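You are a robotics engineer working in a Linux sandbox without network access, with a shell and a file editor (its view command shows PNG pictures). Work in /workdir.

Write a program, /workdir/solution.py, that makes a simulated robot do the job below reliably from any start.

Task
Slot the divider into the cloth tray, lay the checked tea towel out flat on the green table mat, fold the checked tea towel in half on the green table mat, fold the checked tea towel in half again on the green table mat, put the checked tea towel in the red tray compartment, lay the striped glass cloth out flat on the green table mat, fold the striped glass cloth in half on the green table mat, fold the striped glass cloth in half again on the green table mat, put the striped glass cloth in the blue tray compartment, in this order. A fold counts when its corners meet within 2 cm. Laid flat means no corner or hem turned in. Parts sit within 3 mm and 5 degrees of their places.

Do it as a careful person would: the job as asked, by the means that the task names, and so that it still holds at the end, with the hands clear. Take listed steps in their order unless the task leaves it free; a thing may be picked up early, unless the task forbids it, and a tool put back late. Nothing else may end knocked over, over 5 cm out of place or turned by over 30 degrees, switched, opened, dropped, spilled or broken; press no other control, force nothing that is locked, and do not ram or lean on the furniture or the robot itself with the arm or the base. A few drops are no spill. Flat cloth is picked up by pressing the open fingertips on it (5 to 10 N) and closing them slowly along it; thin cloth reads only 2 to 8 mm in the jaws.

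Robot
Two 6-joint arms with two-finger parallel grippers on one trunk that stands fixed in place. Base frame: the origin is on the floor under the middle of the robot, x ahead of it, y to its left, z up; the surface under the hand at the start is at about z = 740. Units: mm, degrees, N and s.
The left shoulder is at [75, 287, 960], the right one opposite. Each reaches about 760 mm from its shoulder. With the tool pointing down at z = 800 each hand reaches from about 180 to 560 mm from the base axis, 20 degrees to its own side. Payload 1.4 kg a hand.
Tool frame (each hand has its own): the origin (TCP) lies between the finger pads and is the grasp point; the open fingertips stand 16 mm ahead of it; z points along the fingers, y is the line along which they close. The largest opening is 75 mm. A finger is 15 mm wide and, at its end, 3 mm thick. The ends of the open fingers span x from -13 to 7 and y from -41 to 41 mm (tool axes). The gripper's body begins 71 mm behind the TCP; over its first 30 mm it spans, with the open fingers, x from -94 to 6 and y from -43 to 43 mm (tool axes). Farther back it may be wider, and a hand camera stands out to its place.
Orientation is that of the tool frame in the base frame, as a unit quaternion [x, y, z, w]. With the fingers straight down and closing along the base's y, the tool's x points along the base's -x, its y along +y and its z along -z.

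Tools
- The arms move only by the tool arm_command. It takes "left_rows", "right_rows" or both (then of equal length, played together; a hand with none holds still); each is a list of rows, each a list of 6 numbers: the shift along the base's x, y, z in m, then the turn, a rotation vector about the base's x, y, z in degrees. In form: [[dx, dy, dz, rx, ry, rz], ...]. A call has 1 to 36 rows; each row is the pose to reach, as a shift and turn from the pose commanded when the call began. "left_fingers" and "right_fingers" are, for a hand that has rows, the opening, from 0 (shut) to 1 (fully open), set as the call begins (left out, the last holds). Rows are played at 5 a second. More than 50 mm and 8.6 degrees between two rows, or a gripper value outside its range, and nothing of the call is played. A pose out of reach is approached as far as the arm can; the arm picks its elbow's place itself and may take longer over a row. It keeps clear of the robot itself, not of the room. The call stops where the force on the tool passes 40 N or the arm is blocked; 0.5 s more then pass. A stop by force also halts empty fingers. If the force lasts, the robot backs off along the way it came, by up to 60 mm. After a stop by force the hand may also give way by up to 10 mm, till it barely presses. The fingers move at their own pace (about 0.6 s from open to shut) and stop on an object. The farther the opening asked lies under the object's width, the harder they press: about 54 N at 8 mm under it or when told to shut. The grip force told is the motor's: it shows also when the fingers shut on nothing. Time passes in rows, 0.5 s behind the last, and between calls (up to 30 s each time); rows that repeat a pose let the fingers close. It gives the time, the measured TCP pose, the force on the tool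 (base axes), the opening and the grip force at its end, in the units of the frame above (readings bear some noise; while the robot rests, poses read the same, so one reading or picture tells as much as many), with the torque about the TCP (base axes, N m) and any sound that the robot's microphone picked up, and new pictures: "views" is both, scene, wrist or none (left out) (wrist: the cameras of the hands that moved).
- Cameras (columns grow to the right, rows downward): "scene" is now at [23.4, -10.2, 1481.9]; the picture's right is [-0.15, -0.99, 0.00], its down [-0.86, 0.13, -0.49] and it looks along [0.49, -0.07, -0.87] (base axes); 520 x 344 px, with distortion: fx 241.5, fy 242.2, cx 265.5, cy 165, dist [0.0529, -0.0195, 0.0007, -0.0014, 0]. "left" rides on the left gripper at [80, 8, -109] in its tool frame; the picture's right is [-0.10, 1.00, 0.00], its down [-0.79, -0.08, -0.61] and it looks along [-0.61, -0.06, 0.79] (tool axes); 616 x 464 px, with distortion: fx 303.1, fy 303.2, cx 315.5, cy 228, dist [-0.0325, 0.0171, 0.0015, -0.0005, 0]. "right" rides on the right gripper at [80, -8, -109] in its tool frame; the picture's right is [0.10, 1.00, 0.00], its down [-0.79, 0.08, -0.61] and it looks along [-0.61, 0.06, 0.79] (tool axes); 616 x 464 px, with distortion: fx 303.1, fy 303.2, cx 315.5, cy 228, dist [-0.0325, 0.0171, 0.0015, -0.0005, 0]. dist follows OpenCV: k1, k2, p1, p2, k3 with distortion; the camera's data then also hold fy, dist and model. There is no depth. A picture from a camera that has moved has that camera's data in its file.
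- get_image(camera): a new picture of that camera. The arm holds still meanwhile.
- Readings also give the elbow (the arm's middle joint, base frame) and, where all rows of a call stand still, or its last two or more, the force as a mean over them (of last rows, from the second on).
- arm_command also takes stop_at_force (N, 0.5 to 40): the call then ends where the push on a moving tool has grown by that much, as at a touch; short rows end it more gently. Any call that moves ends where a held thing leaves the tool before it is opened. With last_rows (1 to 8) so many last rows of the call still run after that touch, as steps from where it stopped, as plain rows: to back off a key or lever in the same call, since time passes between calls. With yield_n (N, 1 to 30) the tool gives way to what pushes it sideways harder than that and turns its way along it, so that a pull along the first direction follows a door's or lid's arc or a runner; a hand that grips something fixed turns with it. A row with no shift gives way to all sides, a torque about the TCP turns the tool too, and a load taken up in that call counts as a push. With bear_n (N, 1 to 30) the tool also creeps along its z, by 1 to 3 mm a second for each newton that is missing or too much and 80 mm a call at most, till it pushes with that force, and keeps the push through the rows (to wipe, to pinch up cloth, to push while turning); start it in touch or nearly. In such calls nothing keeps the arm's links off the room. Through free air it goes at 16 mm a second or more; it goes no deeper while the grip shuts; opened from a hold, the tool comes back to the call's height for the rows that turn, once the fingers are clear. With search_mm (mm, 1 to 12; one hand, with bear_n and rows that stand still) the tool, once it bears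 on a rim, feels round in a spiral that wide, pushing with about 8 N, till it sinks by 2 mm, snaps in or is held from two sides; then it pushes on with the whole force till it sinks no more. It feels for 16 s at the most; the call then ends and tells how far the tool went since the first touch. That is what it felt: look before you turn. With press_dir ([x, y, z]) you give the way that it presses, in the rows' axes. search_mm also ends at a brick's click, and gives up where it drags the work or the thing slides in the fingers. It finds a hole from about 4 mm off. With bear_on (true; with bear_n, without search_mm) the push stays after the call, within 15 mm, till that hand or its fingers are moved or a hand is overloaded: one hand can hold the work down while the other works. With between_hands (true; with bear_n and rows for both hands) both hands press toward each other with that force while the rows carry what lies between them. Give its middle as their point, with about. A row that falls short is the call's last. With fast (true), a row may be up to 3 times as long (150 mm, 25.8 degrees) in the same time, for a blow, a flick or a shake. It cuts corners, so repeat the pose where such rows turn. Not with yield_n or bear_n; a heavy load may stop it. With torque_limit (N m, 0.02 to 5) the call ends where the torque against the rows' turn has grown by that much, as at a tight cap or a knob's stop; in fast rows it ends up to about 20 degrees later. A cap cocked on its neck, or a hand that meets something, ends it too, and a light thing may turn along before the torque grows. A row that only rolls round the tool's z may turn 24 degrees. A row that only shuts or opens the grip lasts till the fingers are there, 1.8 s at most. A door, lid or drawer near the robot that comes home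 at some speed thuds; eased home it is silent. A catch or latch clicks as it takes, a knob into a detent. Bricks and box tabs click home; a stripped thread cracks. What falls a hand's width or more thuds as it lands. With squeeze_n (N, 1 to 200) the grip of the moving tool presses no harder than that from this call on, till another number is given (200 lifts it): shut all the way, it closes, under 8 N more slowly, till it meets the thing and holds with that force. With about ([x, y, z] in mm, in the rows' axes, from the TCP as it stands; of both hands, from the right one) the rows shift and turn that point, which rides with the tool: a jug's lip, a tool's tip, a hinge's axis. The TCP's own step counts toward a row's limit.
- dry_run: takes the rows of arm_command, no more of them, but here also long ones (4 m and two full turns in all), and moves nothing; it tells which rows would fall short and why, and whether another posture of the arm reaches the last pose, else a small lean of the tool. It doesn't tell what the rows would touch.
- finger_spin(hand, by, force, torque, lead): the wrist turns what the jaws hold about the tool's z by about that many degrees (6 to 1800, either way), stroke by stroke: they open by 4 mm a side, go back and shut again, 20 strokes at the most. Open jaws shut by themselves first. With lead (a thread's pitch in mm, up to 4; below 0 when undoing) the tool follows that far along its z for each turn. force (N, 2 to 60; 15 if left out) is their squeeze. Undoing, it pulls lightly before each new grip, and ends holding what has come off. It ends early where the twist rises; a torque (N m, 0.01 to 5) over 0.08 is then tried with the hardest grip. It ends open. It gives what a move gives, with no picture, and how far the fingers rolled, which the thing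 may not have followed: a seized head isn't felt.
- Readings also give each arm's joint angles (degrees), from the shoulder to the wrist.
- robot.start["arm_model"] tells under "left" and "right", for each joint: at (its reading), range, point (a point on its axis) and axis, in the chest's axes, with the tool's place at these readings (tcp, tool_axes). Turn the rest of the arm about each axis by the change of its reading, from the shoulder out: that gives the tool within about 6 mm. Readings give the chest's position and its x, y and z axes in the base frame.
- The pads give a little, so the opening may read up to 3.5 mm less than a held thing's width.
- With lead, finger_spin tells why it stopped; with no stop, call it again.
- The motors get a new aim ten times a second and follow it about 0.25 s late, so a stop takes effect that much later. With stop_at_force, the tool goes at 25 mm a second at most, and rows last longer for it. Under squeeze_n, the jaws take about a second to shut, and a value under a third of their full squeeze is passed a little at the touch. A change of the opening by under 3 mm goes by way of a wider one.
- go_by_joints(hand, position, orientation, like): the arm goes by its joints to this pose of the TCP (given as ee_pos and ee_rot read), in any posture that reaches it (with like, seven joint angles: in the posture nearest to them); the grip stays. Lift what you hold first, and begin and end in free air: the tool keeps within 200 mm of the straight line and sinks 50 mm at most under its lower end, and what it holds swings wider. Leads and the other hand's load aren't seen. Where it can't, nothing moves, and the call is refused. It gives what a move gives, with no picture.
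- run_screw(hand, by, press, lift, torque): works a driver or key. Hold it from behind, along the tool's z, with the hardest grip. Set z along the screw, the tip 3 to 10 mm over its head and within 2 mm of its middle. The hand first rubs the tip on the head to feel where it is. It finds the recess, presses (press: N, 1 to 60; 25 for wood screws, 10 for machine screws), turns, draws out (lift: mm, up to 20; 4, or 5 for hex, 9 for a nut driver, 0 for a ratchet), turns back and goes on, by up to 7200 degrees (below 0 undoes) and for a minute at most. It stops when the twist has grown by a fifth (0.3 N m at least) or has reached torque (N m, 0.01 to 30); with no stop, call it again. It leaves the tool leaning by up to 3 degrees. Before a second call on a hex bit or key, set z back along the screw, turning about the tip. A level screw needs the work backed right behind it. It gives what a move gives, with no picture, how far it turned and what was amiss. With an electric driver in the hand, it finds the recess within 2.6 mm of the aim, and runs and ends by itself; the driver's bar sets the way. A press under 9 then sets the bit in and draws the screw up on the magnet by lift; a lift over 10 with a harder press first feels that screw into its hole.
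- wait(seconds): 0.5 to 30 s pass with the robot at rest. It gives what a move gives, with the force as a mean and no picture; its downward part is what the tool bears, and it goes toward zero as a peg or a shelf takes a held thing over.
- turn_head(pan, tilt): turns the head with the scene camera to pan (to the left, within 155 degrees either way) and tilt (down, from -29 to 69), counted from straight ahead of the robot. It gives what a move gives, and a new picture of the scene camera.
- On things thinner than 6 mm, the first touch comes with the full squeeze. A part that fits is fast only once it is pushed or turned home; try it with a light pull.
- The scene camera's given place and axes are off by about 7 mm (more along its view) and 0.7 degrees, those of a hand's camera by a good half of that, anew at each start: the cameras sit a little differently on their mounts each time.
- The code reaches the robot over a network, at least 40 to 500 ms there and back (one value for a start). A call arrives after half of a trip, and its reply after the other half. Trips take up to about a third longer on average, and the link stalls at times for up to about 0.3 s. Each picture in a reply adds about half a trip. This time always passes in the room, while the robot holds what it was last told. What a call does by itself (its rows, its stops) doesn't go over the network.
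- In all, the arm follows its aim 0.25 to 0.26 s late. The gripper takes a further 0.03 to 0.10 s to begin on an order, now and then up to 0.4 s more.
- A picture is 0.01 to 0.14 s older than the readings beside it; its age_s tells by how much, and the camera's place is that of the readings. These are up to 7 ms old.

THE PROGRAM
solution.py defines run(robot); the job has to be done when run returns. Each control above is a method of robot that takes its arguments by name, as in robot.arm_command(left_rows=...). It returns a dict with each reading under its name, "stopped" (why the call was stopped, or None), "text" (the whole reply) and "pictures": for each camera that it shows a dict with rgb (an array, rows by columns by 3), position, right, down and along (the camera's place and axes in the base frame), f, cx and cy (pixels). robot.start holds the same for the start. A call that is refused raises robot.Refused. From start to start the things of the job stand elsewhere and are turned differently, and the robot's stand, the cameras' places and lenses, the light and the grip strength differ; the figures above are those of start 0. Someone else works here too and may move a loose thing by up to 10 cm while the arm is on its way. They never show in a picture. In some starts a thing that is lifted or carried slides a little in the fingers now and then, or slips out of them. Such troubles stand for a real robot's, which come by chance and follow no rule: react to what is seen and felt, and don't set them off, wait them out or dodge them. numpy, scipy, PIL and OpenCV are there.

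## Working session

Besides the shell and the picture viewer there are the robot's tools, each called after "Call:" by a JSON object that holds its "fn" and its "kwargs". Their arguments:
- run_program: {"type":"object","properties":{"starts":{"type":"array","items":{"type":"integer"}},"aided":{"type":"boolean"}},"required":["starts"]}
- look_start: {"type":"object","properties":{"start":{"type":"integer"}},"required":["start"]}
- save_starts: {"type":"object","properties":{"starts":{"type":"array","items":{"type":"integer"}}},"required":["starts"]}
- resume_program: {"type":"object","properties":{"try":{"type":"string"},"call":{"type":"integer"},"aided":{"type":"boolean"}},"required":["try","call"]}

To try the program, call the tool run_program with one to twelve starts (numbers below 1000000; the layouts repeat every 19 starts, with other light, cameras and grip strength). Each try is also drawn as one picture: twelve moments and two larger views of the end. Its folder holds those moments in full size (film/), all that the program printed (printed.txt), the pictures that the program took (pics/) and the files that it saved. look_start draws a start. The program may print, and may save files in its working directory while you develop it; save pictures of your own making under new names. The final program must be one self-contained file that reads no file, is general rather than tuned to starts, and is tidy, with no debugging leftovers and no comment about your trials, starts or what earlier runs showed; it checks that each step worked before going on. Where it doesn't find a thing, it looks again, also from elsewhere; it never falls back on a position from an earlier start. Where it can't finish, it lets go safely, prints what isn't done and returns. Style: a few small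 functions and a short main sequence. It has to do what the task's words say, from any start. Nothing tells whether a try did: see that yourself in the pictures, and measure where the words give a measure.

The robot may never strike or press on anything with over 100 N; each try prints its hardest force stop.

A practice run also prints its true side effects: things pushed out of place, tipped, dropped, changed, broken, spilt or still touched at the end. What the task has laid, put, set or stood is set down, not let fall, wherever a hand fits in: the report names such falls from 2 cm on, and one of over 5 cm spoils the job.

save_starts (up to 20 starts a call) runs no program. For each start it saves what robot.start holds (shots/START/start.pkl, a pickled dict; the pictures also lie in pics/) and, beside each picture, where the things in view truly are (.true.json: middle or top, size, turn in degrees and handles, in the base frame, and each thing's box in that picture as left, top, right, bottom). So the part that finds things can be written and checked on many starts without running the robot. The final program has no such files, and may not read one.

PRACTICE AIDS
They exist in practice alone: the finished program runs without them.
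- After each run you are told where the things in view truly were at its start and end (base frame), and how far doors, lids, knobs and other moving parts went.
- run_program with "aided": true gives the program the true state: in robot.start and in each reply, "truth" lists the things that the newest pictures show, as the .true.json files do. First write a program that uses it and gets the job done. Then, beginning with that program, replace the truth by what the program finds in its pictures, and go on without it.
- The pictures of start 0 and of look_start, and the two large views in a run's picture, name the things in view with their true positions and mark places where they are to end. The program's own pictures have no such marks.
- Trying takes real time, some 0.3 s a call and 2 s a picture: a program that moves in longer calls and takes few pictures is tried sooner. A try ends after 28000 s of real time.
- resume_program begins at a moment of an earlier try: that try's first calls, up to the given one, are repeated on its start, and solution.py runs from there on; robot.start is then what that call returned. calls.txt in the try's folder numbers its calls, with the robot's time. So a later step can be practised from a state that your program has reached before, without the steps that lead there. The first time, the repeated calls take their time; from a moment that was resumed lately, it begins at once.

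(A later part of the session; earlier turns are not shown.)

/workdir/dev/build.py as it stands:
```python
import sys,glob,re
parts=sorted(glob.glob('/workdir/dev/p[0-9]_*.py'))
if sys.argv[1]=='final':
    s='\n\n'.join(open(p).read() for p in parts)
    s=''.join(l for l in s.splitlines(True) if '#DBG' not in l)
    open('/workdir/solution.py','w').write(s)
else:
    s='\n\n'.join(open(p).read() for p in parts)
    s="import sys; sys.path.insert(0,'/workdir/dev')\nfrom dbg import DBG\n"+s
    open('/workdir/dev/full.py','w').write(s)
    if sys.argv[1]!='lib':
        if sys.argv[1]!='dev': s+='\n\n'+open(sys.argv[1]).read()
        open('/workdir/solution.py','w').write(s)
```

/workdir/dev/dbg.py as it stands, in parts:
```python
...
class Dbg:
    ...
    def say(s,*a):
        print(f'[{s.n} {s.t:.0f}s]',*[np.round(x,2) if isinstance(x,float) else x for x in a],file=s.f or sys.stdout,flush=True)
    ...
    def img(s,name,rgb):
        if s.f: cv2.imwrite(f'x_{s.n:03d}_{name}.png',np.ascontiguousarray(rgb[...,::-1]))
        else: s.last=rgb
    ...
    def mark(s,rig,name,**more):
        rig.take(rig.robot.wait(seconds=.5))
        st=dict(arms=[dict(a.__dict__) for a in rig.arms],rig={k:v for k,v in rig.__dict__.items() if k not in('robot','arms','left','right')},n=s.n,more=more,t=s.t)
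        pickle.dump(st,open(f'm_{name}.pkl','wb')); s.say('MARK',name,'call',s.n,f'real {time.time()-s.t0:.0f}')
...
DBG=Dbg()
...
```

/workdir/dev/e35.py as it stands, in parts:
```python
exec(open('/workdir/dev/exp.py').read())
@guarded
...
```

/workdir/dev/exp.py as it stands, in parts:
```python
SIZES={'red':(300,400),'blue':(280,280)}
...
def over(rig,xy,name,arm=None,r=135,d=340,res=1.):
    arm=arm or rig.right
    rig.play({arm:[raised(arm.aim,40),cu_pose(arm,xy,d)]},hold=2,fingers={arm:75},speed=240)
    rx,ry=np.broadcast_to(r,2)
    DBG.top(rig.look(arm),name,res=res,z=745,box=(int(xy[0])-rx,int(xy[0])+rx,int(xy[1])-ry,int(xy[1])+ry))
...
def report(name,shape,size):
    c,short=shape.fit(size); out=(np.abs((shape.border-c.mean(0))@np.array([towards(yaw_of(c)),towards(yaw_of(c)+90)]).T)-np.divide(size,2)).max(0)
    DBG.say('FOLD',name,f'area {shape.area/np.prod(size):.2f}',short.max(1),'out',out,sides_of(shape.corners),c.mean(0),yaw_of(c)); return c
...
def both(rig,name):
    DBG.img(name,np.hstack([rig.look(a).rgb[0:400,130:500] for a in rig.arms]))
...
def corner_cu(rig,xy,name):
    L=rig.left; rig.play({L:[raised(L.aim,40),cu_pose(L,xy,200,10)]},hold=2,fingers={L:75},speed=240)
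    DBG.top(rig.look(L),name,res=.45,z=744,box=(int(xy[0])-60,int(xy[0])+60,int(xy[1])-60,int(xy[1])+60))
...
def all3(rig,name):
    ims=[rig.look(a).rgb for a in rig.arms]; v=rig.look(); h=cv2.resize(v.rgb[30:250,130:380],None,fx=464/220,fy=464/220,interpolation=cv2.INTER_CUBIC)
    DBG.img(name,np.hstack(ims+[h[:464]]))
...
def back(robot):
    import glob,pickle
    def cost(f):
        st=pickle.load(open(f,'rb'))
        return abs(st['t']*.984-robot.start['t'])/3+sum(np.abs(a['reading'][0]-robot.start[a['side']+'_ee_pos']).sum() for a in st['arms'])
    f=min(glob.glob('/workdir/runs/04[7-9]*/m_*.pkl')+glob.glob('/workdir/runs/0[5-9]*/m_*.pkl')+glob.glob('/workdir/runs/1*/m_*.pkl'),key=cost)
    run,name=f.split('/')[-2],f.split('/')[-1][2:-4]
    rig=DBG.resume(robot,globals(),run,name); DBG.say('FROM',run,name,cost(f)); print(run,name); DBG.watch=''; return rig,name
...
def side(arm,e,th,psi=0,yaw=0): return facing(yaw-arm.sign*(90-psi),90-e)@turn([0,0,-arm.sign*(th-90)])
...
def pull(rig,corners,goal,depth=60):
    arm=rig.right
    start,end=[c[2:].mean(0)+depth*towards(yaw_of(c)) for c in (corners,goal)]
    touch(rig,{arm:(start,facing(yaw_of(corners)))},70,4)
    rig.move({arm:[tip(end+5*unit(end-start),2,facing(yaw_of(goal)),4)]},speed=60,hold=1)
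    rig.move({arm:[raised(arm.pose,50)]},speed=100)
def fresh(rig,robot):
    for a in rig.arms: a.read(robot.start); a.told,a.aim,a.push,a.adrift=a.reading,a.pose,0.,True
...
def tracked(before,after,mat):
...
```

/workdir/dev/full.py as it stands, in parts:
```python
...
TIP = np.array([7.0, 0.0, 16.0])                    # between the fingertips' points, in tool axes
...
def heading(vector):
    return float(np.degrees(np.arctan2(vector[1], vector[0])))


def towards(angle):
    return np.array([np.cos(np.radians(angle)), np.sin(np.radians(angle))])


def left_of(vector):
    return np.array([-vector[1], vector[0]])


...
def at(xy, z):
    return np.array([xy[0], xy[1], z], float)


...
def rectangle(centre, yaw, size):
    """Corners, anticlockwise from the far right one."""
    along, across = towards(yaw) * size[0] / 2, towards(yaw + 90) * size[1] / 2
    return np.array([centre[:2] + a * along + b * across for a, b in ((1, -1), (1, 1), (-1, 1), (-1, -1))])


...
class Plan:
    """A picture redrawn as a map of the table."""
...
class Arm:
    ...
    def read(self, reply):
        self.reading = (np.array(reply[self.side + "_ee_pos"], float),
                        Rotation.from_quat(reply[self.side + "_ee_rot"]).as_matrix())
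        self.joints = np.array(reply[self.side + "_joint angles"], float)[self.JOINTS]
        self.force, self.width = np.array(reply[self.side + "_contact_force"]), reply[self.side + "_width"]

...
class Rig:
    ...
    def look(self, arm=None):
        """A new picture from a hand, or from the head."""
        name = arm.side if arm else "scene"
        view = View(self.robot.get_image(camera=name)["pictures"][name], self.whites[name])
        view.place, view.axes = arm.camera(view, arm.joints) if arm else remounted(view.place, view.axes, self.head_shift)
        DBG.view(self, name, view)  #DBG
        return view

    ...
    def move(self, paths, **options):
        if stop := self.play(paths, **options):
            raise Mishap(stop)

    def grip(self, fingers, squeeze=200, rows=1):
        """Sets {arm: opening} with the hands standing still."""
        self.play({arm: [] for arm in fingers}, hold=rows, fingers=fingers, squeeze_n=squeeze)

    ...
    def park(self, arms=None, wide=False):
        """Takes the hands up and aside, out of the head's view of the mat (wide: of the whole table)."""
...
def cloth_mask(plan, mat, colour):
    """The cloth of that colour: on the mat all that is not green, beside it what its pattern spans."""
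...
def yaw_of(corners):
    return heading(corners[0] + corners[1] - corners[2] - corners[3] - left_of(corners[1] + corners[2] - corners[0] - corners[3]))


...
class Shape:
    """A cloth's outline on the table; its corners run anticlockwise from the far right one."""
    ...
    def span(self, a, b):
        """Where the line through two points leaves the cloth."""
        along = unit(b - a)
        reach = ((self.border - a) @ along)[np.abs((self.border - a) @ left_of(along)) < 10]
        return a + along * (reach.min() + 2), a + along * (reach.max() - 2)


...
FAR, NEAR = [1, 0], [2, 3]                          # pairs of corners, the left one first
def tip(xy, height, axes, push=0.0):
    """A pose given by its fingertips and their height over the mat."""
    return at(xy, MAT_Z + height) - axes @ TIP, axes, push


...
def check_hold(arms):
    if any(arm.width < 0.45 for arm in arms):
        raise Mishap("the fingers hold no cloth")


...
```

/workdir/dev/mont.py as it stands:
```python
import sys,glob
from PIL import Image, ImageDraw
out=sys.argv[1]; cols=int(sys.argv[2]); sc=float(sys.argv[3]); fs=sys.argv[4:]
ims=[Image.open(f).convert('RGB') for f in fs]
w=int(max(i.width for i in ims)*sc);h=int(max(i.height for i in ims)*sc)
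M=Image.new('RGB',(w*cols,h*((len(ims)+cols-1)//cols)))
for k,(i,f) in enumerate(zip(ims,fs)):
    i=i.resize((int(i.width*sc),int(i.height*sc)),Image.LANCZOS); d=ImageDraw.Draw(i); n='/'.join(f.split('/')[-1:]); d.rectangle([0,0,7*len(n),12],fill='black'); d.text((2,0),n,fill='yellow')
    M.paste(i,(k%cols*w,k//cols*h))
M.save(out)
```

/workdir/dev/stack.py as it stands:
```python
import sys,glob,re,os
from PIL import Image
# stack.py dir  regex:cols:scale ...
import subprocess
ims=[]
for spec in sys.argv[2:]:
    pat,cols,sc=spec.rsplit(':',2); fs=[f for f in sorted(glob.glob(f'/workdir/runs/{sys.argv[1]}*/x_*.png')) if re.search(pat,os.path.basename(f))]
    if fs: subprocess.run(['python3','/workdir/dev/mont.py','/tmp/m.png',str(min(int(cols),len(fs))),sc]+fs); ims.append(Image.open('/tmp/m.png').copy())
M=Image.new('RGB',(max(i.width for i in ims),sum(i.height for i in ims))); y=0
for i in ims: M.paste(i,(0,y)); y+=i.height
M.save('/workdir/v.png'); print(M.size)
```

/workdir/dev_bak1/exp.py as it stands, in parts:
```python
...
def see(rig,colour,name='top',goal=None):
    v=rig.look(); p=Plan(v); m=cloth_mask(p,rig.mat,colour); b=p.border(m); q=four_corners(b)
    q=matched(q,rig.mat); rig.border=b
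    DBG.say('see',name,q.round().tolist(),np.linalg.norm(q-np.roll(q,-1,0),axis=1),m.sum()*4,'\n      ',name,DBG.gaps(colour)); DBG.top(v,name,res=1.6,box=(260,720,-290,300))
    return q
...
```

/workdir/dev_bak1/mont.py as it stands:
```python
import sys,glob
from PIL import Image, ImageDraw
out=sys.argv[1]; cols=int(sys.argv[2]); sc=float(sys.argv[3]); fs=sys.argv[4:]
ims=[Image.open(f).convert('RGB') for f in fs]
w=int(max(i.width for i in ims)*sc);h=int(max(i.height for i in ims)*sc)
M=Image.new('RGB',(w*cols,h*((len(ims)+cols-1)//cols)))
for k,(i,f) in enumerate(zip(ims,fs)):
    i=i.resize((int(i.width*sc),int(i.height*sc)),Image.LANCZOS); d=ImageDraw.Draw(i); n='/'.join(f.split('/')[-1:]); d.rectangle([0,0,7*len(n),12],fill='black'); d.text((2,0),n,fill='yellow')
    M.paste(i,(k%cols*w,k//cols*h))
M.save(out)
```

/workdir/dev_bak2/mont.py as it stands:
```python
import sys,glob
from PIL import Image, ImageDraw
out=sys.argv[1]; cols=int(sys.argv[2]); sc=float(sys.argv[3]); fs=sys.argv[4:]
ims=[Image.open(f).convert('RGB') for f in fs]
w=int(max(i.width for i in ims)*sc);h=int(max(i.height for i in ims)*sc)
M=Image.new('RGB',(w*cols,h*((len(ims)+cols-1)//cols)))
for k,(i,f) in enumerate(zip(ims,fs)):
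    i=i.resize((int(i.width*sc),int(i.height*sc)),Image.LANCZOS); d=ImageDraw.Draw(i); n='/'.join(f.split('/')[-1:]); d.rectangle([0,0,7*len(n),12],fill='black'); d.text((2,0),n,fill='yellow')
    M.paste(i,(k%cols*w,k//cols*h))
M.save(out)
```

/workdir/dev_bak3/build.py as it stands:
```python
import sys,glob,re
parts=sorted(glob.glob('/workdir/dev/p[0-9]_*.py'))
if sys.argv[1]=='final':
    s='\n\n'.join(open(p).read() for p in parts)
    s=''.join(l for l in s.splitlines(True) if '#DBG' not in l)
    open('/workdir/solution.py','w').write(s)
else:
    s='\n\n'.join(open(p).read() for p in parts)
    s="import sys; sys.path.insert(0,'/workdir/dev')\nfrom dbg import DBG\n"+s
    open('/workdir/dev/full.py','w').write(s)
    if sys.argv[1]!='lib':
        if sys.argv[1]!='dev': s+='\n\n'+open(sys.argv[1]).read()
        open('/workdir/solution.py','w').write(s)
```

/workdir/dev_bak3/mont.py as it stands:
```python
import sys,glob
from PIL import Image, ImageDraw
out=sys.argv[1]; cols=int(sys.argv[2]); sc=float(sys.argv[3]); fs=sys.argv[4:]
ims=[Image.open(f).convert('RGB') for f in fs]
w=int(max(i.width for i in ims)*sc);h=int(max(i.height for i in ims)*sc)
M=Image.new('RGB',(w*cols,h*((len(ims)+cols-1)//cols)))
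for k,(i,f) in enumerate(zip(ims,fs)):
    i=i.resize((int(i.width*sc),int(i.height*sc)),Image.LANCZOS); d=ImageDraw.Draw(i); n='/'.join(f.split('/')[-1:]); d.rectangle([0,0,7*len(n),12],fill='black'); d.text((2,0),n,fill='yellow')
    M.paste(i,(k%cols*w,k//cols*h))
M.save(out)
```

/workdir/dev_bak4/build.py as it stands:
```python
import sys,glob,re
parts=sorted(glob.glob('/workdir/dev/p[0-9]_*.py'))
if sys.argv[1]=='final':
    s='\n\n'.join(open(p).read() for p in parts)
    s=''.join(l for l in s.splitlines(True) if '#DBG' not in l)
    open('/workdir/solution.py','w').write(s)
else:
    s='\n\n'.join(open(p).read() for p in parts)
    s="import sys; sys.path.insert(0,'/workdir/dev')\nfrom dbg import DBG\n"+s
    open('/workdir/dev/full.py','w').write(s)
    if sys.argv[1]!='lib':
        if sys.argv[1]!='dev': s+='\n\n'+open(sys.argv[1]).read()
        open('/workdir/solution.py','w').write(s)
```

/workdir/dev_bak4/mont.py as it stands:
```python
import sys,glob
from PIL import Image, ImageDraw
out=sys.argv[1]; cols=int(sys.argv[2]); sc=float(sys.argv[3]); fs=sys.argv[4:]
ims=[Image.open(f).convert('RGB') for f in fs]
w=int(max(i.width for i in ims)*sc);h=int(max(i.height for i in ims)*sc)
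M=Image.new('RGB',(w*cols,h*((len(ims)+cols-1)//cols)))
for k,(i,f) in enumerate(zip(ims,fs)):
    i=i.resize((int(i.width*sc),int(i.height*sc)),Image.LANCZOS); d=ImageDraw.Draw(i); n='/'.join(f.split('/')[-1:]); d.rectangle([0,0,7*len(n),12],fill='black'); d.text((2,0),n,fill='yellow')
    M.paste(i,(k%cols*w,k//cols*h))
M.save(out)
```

View /workdir/v.png

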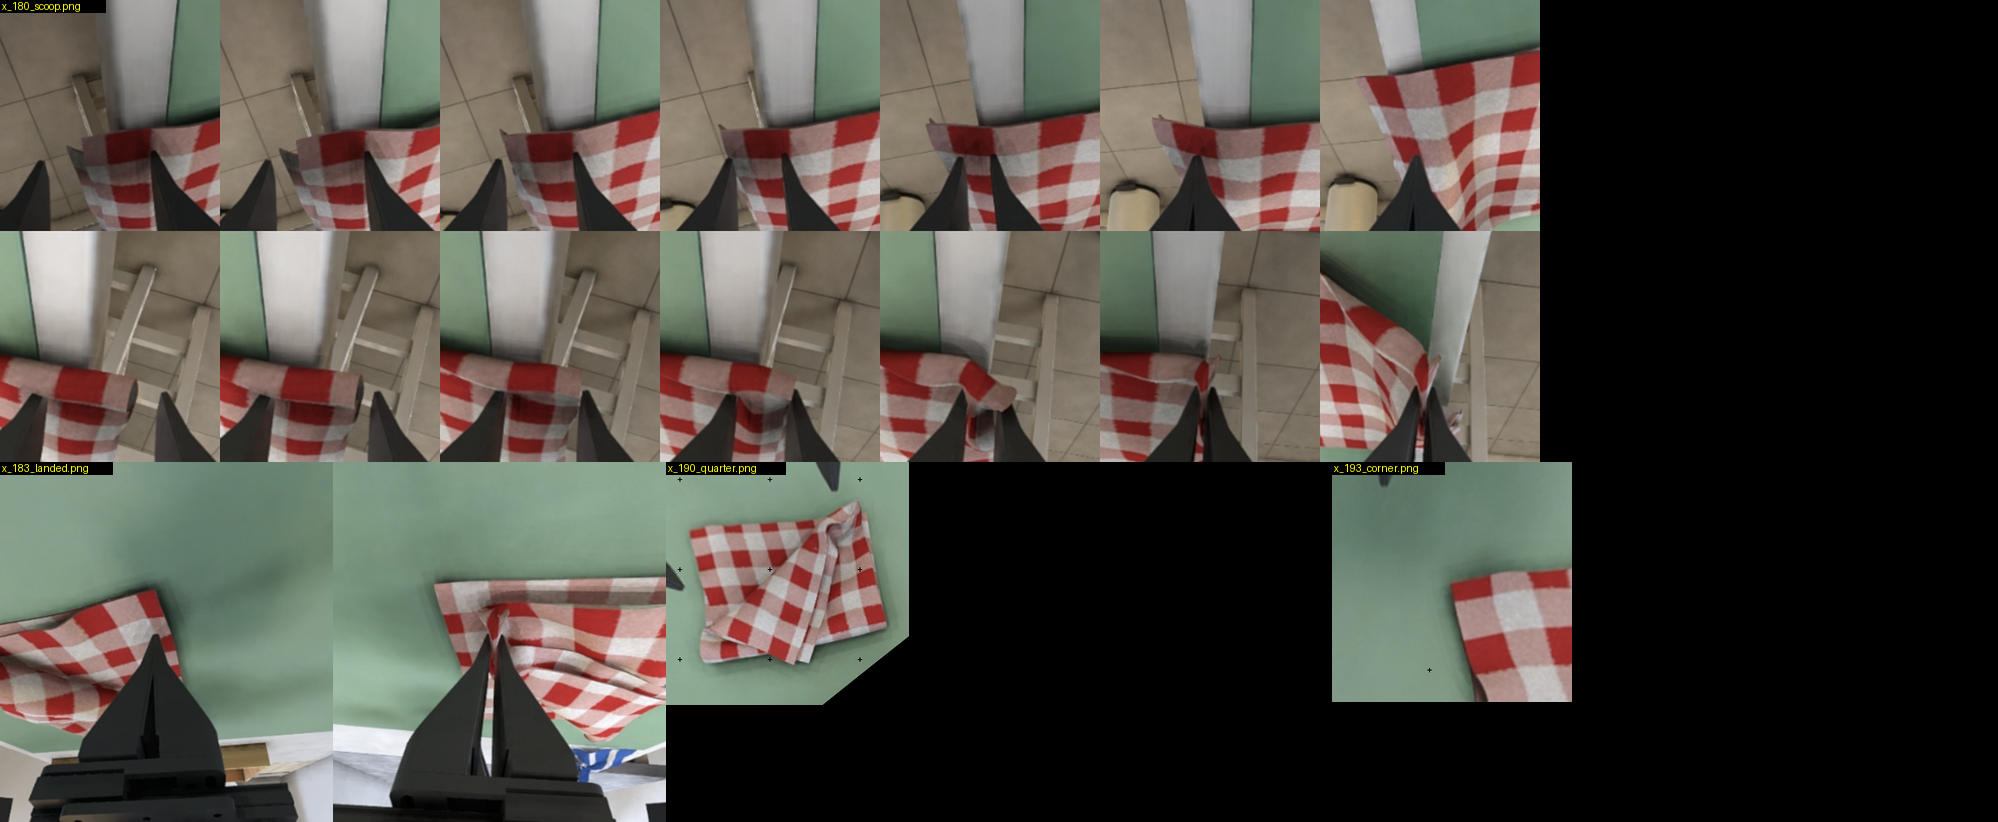

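```bash
cd /workdir; cat >> dev/exp.py <<'EOF'
def jaw(xy,h,ax,w=0):
    n=ax[:,1]*np.sign(ax[2,1]); return tip(xy,h,ax)[0]+n*w/2,ax
def spatula(rig,shape,gap,e=35,th=162,psi=-8,D=11,out=28,name='',pics=True):
    c=shape.corners; a=towards(yaw_of(c)); ahead=towards(rig.mat_yaw); spots={}
    l,r=shape.span(c[2]+25*a,c[3]+25*a)
    for arm,p in zip(rig.arms,(l,r)):
        p=p+2*arm.sign*left_of(a); p=p-a*((p-rig.mat[2])@ahead+gap)
        spots[arm]=(p,side(arm,e,th,psi,heading(a)))
    ims={x:[] for x in spots}
    def go(*steps,**k):
        rig.move({x:[jaw(p+dx*a-x.sign*dy*left_of(a),z,ax,w) for dx,dy,z,w in steps] for x,(p,ax) in spots.items()},**k)
        for x in spots:
            if pics: ims[x].append(rig.look(x).rgb[40:280,185:445])
            p,ax=x.pose; t=p+ax@TIP-ax[:,1]*np.sign(ax[2,1])*x.width/2; DBG.say('SP',x.side[0],(t[:2]-spots[x][0])@a,-x.sign*(t[:2]-spots[x][0])@left_of(a),t[2]-741,x.width,x.force)
    go((30,-60,110,30),(-out,-16,30,30),fingers=dict.fromkeys(spots,30),squeeze_n=200,hold=1)
    go((-out,-16,-D,30),speed=50,hold=1)
    go((-out,13,-D,30),speed=40,hold=1)
    go((-out,16,3,30),(-out+5,18,6,30),speed=40,hold=1)
    go((-out+5,18,7,16),hold=1,fingers=dict.fromkeys(spots,14))
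    go((-out+5,18,8,3),hold=3,fingers=dict.fromkeys(spots,0),squeeze_n=50)
    go((-out+20,18,60,3),speed=80,hold=1)
    if pics: DBG.img('spat'+name,np.vstack([np.hstack(ims[x]) for x in spots]))
    return spots,a
def slay(rig,colour,spots,a,size,e=35,psi=-8):
    Ln=size[0]; base={x:p+a*((rig.mat[2]-p)@towards(rig.mat_yaw)+55)-x.sign*18*left_of(a) for x,(p,_) in spots.items()}
    def carry(*steps,**k):
        rig.move({x:[jaw(p+dx*a,z,side(x,e,th,psi,heading(a))) for dx,z,th in steps] for x,p in base.items()},**k); check_hold(base)
    carry((-40,.6*Ln,190),(-45,Ln+20,215),speed=120,hold=3); all3(rig,'hung')
    carry((0,Ln-25,215),(.3*Ln,.68*Ln,215),(.62*Ln,.38*Ln,215),speed=90,hold=1); all3(rig,'laid')
    v=rig.look(); plan=Plan(v); s=Shape(plan,cloth_mask(plan,rig.mat,colour),rig.mat); DBG.top(v,'top',res=1.,box=(280,700,-200,200))
    DBG.say('LAID',s.corners[2:].ravel(),[p for p in base.values()])
    for x,k in zip(rig.arms,NEAR): base[x]=s.corners[k]-x.sign*17*left_of(a)+1*a
    carry((.45*Ln,.42*Ln,200),(.18*Ln,.3*Ln,180),(8,30,180),(0,10,180),speed=90,hold=1); both(rig,'landed')
    rig.grip(dict.fromkeys(base,10))
    rig.move({x:[(x.aim[0]+at(x.sign*28*left_of(a),8),x.aim[1]),(x.aim[0]+at(x.sign*40*left_of(a),60),x.aim[1])] for x in base},speed=60)
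EOF
cat > dev/e36.py <<'EOF'
exec(open('/workdir/dev/exp.py').read())
@guarded
def run(robot):
    rig,name=back(robot); colour='red'; size=np.multiply(SIZES[colour],(1,.5)); fresh(rig,robot)
    gap=19.5; ahead=towards(rig.mat_yaw)
    before=shape=see(rig,colour)
    goal=rectangle(rig.mat[2:].mean(0)+(size[0]/2-gap-26)*ahead+30*left_of(ahead),rig.mat_yaw,size)
    DBG.say('goal',goal[2:].ravel())
    for _ in range(2):
        pull(rig,shape.corners,goal,70); shape=tracked(before,see(rig,colour),rig.mat)
        if np.abs((shape.corners-goal)[2:]@ahead).max()<6: break
    DBG.mark(rig,'over',shape=dict(shape.__dict__))
    spots,a=spatula(rig,shape,gap); slay(rig,colour,spots,a,size)
    shape=see(rig,colour); q=report('quarter',shape,size*(.5,1)); over(rig,q.mean(0),'quarter'); rig.park(); corner_cu(rig,q[2],'corner')
EOF
python3 dev/build.py dev/e36.py
```

```text
(no output)
```

Call:
{"fn": "resume_program", "kwargs": {"try": "061_start137", "call": 137}}

```text
start 137: the program ran to its end; ended at 312 s after 41 calls; force stops 0; side effects: none; picture: runs/066_start137/film.png
truly, at the start (base frame, mm): cloth tray middle [499.0, -427.0, 760.0], turned -89.0 degrees; tray divider middle [570.0, -261.0, 766.0], turned -1.0 degrees; checked tea towel middle [607.0, 301.0, 754.0]; green table mat top [575.0, -30.0, 741.0], turned -90.0 degrees; red tray compartment top [597.0, -425.0, 746.0], turned -89.0 degrees; striped glass cloth middle [398.0, 305.0, 750.0]; blue tray compartment top [401.0, -428.0, 746.0], turned -89.0 degrees; lemon curd jar middle [385.0, -660.0, 766.0], turned -90.0 degrees; plum jam jar middle [375.0, -755.0, 766.0], turned -90.0 degrees; shortbread box middle [505.0, -660.0, 756.0], turned 3.0 degrees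; fudge box middle [490.0, -750.0, 755.0], turned -4.0 degrees
truly, at the end (base frame, mm): cloth tray middle [499.0, -427.0, 760.0], turned -89.0 degrees; tray divider middle [498.0, -426.0, 772.0], turned -89.0 degrees; checked tea towel middle [392.0, 1.0, 742.0]; green table mat top [575.0, -30.0, 741.0], turned -90.0 degrees; red tray compartment top [597.0, -425.0, 746.0], turned -89.0 degrees; striped glass cloth middle [399.0, 304.0, 750.0]; blue tray compartment top [401.0, -428.0, 746.0], turned -89.0 degrees
061_start137 halfred
```

```bash
cd /workdir; grep -vE "  \. " runs/066_start137/log.txt | cut -c1-220; python3 dev/stack.py 066 'spat:1:1' 'hung|laid:2:0.5' 'landed|quarter|corner:3:0.8'
```

```text
[137 257s] resume 257.2 256.9 [324.2, 367.3, 959.3] [324.  367.6 959.9] [327.9, -347.0, 960.3] [ 327.3 -346.8  960.5]
[137 257s] FROM 061_start137 halfred 3.57
[141 261s] goal [ 248.5   94.1  247.4 -105.9]
[148 275s] TRACK [-3.6 -2.6 -0.6] 2.4 [ 249.1   99.9  253.9 -108.6]
[155 288s] TRACK [-4.7 -0.7  0.4] 2.31 [ 245.4   96.8  253.6 -111.6]
[156 290s] MARK over call 156 real 40
[157 293s]     ! ["left hand out of reach, approached as far as the arm can: row 13 (row 13: the arm would meet the robot's body; short by 5.0 mm and 0.0 degrees)"]
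[158 293s] SP l -24.58 -17.8 34.18 30.3 [1.3 2.7 0.1]
[159 293s] SP r -25.94 -16.11 31.11 29.9 [ 2.6 -2.3  0.1]
[161 296s] SP l -25.61 -17.86 -6.06 30.3 [0.6 0.  0.8]
[162 296s] SP r -28.81 -16.42 -10.76 29.9 [-0.4  0.7  0.4]
[163 298s]     ! ["left hand out of reach, approached as far as the arm can: row 1 (row 1: the arm would meet the robot's body; short by 7.0 mm and 0.0 degrees)"]
[164 298s] SP l -25.33 -17.19 -7.41 30.3 [0.  0.4 0.2]
[165 298s] SP r -27.65 -9.14 -10.4 29.9 [ 1.5 -1.9  2.5]
[167 301s] SP l -21.85 -12.04 8.64 30.3 [-1.7 -1.1  0.9]
[168 301s] SP r -24.33 -4.3 4.3 29.9 [ 0.5 -0.5 -1.3]
[170 302s] SP l -20.93 -11.32 11.16 14.1 [-0.8 -0.7  0.3]
[171 302s] SP r -24.25 -2.43 8.35 14.1 [-0.3  0.6  0.8]
[173 305s] SP l -21.4 -11.73 12.85 0.0 [-1.1 -0.2  1.5]
[174 305s] SP r -23.65 -2.23 10.26 0.3 [-1.6  1.6  0.7]
[176 308s] SP l -7.91 -11.41 62.69 0.0 [-1.  -1.2 -2.6]
[177 308s] SP r -9.63 -3.51 59.06 0.3 [ 0.4 -0.2 -0.7]
[178 312s] CRASH Traceback (most recent call last):
  File "<string>", line 20, in g
  File "solution.py", line 1205, in run
    spots,a=spatula(rig,shape,gap); slay(rig,colour,spots,a,size)
                                    ~~~~^^^^^^^^^^^^^^^^^^^^^^^^^
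  File "<string>", line 249, in slay
  File "<string>", line 248, in carry
  File "solution.py", line 890, in check_hold
    raise Mishap("the fingers hold no cloth")
<run_path>.Mishap: the fingers hold no cloth

(1820, 480)
```

View /workdir/v.png

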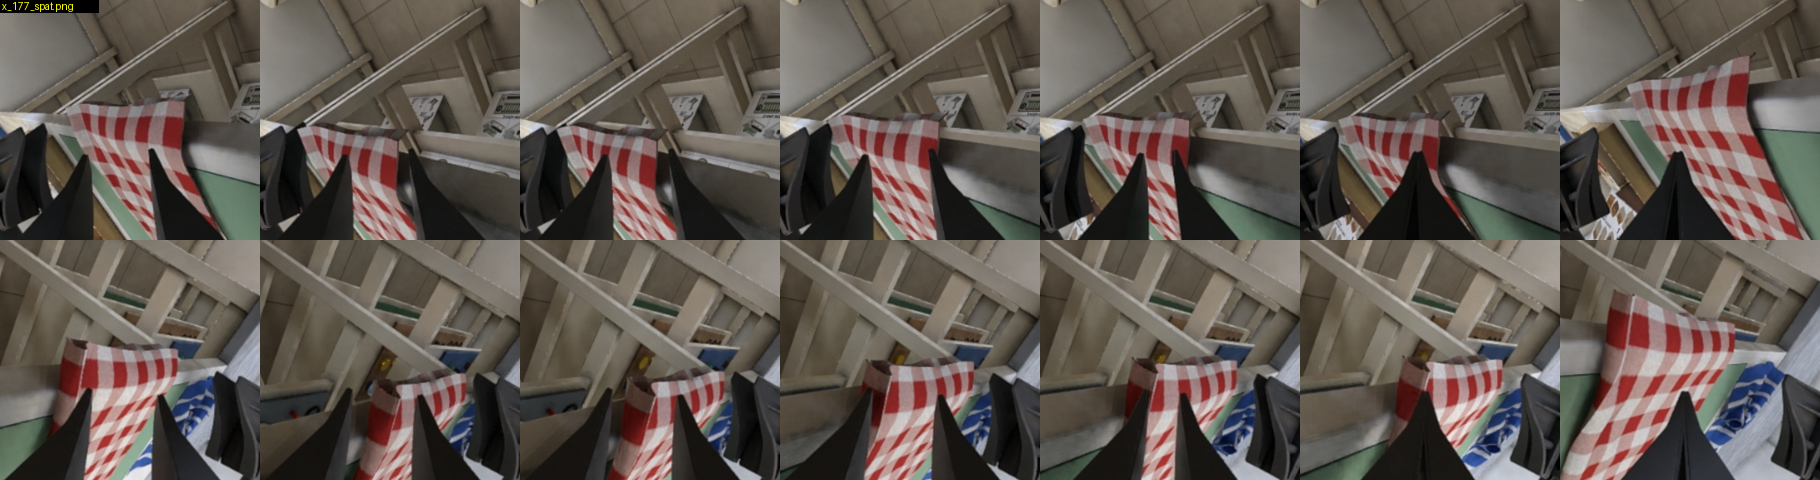

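```bash
cd /workdir; sed -i 's/e=35,th=162,psi=-8,D=11,out=28/e=35,th=147,psi=-8,D=17,out=28/' dev/exp.py; sed -i 's/size\[0\]\/2-gap-26/size[0]\/2-gap-23/; s/max()<6: break/max()<8: break/' dev/e36.py; python3 dev/build.py dev/e36.py
```

```text
(no output)
```

Call:
{"fn": "resume_program", "kwargs": {"try": "061_start137", "call": 137}}

```text
start 137: the program ran to its end; ended at 302 s after 34 calls; force stops 0; side effects: none; picture: runs/067_start137/film.png
truly, at the start (base frame, mm): cloth tray middle [499.0, -427.0, 760.0], turned -89.0 degrees; tray divider middle [570.0, -261.0, 766.0], turned -1.0 degrees; checked tea towel middle [607.0, 301.0, 754.0]; green table mat top [575.0, -30.0, 741.0], turned -90.0 degrees; red tray compartment top [597.0, -425.0, 746.0], turned -89.0 degrees; striped glass cloth middle [398.0, 305.0, 750.0]; blue tray compartment top [401.0, -428.0, 746.0], turned -89.0 degrees; lemon curd jar middle [385.0, -660.0, 766.0], turned -90.0 degrees; plum jam jar middle [375.0, -755.0, 766.0], turned -90.0 degrees; shortbread box middle [505.0, -660.0, 756.0], turned 3.0 degrees; fudge box middle [490.0, -750.0, 755.0], turned -4.0 degrees
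truly, at the end (base frame, mm): cloth tray middle [499.0, -427.0, 760.0], turned -89.0 degrees; tray divider middle [498.0, -426.0, 772.0], turned -89.0 degrees; checked tea towel middle [403.0, 2.0, 743.0]; green table mat top [575.0, -30.0, 741.0], turned -90.0 degrees; striped glass cloth middle [399.0, 304.0, 750.0]; blue tray compartment top [401.0, -428.0, 746.0], turned -89.0 degrees
061_start137 halfred
```

```bash
cd /workdir; grep -vE "  \. " runs/067_start137/log.txt | cut -c1-220; python3 dev/stack.py 067 'spat:1:1' 'hung|laid:2:0.5' 'landed|quarter|corner:3:0.8'
```

```text
[137 257s] resume 257.2 256.9 [324.2, 367.3, 959.3] [324.  367.6 959.9] [327.9, -347.0, 960.3] [ 327.3 -346.8  960.5]
[137 257s] FROM 061_start137 halfred 3.57
[141 261s] goal [ 251.5   94.1  250.4 -105.9]
[148 276s] TRACK [-5.6 -1.6 -0.5] 2.32 [ 259.1   99.4  253.1 -110.8]
[149 278s] MARK over call 149 real 24
[151 282s] SP l -25.42 -15.8 31.66 30.1 [-0.2  0.3  1. ]
[152 282s] SP r -28.01 -15.9 30.39 29.9 [ 4.9 -1.6 -3.8]
[154 285s] SP l -27.78 -16.53 -15.79 30.1 [-0.8  0.2  0.7]
[155 285s] SP r -28.94 -15.96 -15.4 29.9 [-0.9 -0.5  1.5]
[157 287s] SP l -28.63 12.79 -16.54 30.1 [0.3 0.8 0.5]
[158 287s] SP r -28.47 12.49 -15.3 29.9 [-0.4 -0.4  1. ]
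[160 290s] SP l -24.43 17.37 4.95 30.1 [-0.9  0.6 -0.2]
[161 290s] SP r -24.66 16.67 4.96 29.9 [-0.4 -0.2 -0.6]
[163 292s] SP l -24.75 19.21 8.69 14.2 [ 0.2 -0.6  0.7]
[164 292s] SP r -23.36 19.03 8.21 14.1 [-0.3 -0.1  1.4]
[166 294s] SP l -23.95 18.76 9.47 0.1 [-1.3  0.1  0.8]
[167 294s] SP r -24.77 19.06 9.51 0.0 [-0.8  0.4 -0.6]
[169 297s] SP l -9.96 17.7 59.22 0.1 [-2.5 -0.5 -0.5]
[170 297s] SP r -10.01 18.1 58.84 0.0 [ 0.4  0.7 -0.5]
[171 302s] CRASH Traceback (most recent call last):
  File "<string>", line 20, in g
  File "solution.py", line 1205, in run
    spots,a=spatula(rig,shape,gap); slay(rig,colour,spots,a,size)
                                    ~~~~^^^^^^^^^^^^^^^^^^^^^^^^^
  File "<string>", line 249, in slay
  File "<string>", line 248, in carry
  File "solution.py", line 890, in check_hold
    raise Mishap("the fingers hold no cloth")
<run_path>.Mishap: the fingers hold no cloth

(1820, 480)
```

View /workdir/v.png

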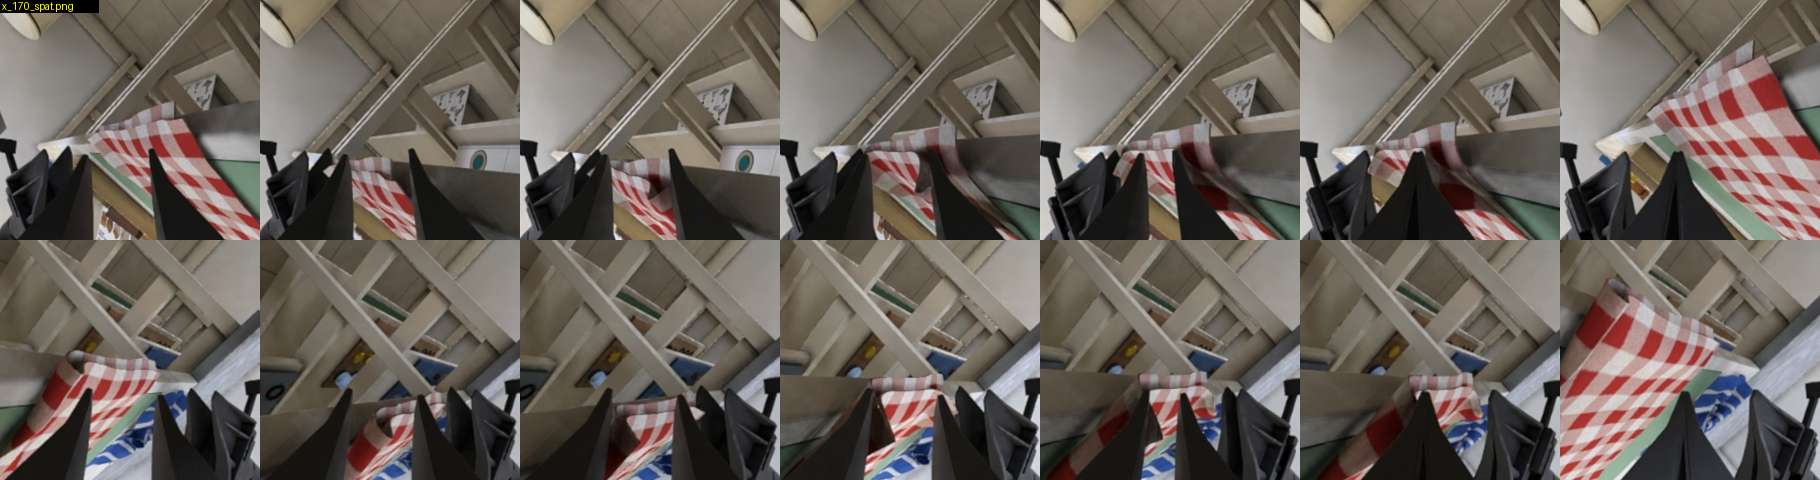

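```bash
cd /workdir; python3 - <<'EOF'
s=open('dev/exp.py').read()
s=s.replace("e=35,th=147,psi=-8,D=17,out=28","e=33,th=174,psi=-16,D=9,out=34")
s=s.replace("""    go((30,-60,110,30),(-out,-16,30,30),fingers=dict.fromkeys(spots,30),squeeze_n=200,hold=1)
    go((-out,-16,-D,30),speed=50,hold=1)
    go((-out,13,-D,30),speed=40,hold=1)
    go((-out,16,3,30),(-out+5,18,6,30),speed=40,hold=1)
    go((-out+5,18,7,16),hold=1,fingers=dict.fromkeys(spots,14))
    go((-out+5,18,8,3),hold=3,fingers=dict.fromkeys(spots,0),squeeze_n=50)
    go((-out+20,18,60,3),speed=80,hold=1)""","""    go((30,-60,110,40),(-out,-12,30,40),fingers=dict.fromkeys(spots,40),squeeze_n=200,hold=1)
    go((-out,-12,-D,40),speed=50,hold=1)
    go((-out,15,-D,40),speed=40,hold=1)
    go((-out+2,20,3,40),speed=40,hold=1)
    go((-out+3,21,4,20),hold=1,fingers=dict.fromkeys(spots,20))
    go((-out+3,21,5,3),hold=3,fingers=dict.fromkeys(spots,0),squeeze_n=50)
    go((-out+20,21,60,3),speed=80,hold=1)""")
s=s.replace("def slay(rig,colour,spots,a,size,e=35,psi=-8):","def slay(rig,colour,spots,a,size,e=33,psi=-16):").replace("-x.sign*18*left_of(a) for x,(p,_) in spots.items()}","-x.sign*21*left_of(a) for x,(p,_) in spots.items()}").replace("base[x]=s.corners[k]-x.sign*17*left_of(a)+1*a","base[x]=s.corners[k]-x.sign*20*left_of(a)-6*a")
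open('dev/exp.py','w').write(s)
EOF
sed -i 's/size\[0\]\/2-gap-23/size[0]\/2-gap-29/' dev/e36.py; python3 dev/build.py dev/e36.py
```

```text
(no output)
```

Call:
{"fn": "resume_program", "kwargs": {"try": "061_start137", "call": 137}}

```text
start 137: the program ran to its end; ended at 299 s after 34 calls; force stops 0; side effects: none; picture: runs/068_start137/film.png
truly, at the start (base frame, mm): cloth tray middle [499.0, -427.0, 760.0], turned -89.0 degrees; tray divider middle [570.0, -261.0, 766.0], turned -1.0 degrees; checked tea towel middle [607.0, 301.0, 754.0]; green table mat top [575.0, -30.0, 741.0], turned -90.0 degrees; red tray compartment top [597.0, -425.0, 746.0], turned -89.0 degrees; striped glass cloth middle [398.0, 305.0, 750.0]; blue tray compartment top [401.0, -428.0, 746.0], turned -89.0 degrees; lemon curd jar middle [385.0, -660.0, 766.0], turned -90.0 degrees; plum jam jar middle [375.0, -755.0, 766.0], turned -90.0 degrees; shortbread box middle [505.0, -660.0, 756.0], turned 3.0 degrees; fudge box middle [490.0, -750.0, 755.0], turned -4.0 degrees
truly, at the end (base frame, mm): cloth tray middle [499.0, -427.0, 760.0], turned -89.0 degrees; tray divider middle [498.0, -426.0, 772.0], turned -89.0 degrees; checked tea towel middle [401.0, 8.0, 746.0]; green table mat top [575.0, -30.0, 741.0], turned -90.0 degrees; red tray compartment top [597.0, -425.0, 746.0], turned -89.0 degrees; striped glass cloth middle [399.0, 304.0, 750.0]; blue tray compartment top [401.0, -428.0, 746.0], turned -89.0 degrees
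061_start137 halfred
```

```bash
cd /workdir; grep -vE "  \. " runs/068_start137/log.txt | cut -c1-220; python3 dev/stack.py 068 'spat:1:1' 'hung|laid:2:0.5' 'landed|quarter|corner:3:0.8'
```

```text
[137 257s] resume 257.2 256.9 [324.2, 367.3, 959.3] [324.  367.6 959.9] [327.9, -347.0, 960.3] [ 327.3 -346.8  960.5]
[137 257s] FROM 061_start137 halfred 3.57
[141 261s] goal [ 245.5   94.1  244.4 -105.9]
[148 276s] TRACK [-6.6  0.1 -0.6] 2.33 [ 249.1   98.2  251.7 -108.3]
[149 277s] MARK over call 149 real 36
[151 281s] SP l -31.94 -13.71 29.24 40.1 [-3.  -0.9  1.9]
[152 281s] SP r -33.48 -13.02 29.71 39.9 [ 2.1 -0.6  0.6]
[154 284s] SP l -33.43 -12.91 -8.73 40.1 [-0.7  0.2  0.7]
[155 284s] SP r -34.21 -12.48 -7.46 39.9 [-1.2 -0.6  1.8]
[157 286s] SP l -34.24 14.61 -9.51 40.1 [ 1.4  0.6 -1.3]
[158 286s] SP r -32.71 14.62 -8.39 39.9 [ 0.9 -0.4 -0.2]
[160 289s] SP l -32.74 19.38 2.06 40.1 [-0.7  0.5  0. ]
[161 289s] SP r -32.97 18.92 1.89 39.9 [-0.3 -0.3 -0.5]
[163 291s] SP l -31.52 22.05 4.83 20.2 [ 0.3 -0.7  0.4]
[164 291s] SP r -32.15 21.04 4.62 20.1 [-0.3 -0.1  1.6]
[166 293s] SP l -32.14 22.17 5.74 1.5 [-0.9  1.   0.6]
[167 293s] SP r -32.16 22.25 7.11 0.0 [-1.   0.5 -0.6]
[169 296s] SP l -15.31 20.74 59.44 1.4 [-3.4 -0.9  0.3]
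[170 296s] SP r -16.16 21.32 59.2 0.0 [-0.2  1.4 -3.4]
[171 299s]     ! ['stopped in row 8 (left hand): the held thing left the tool; the commanded pose is now the measured one']
[171 299s] CRASH Traceback (most recent call last):
  File "<string>", line 20, in g
  File "solution.py", line 1205, in run
    spots,a=spatula(rig,shape,gap); slay(rig,colour,spots,a,size)
                                    ~~~~^^^^^^^^^^^^^^^^^^^^^^^^^
  File "<string>", line 249, in slay
  File "<string>", line 248, in carry
  File "solution.py", line 441, in move
    raise Mishap(stop)
<run_path>.Mishap: stopped in row 8 (left hand): the held thing left the tool; the commanded pose is now the measured one

(1820, 480)
```

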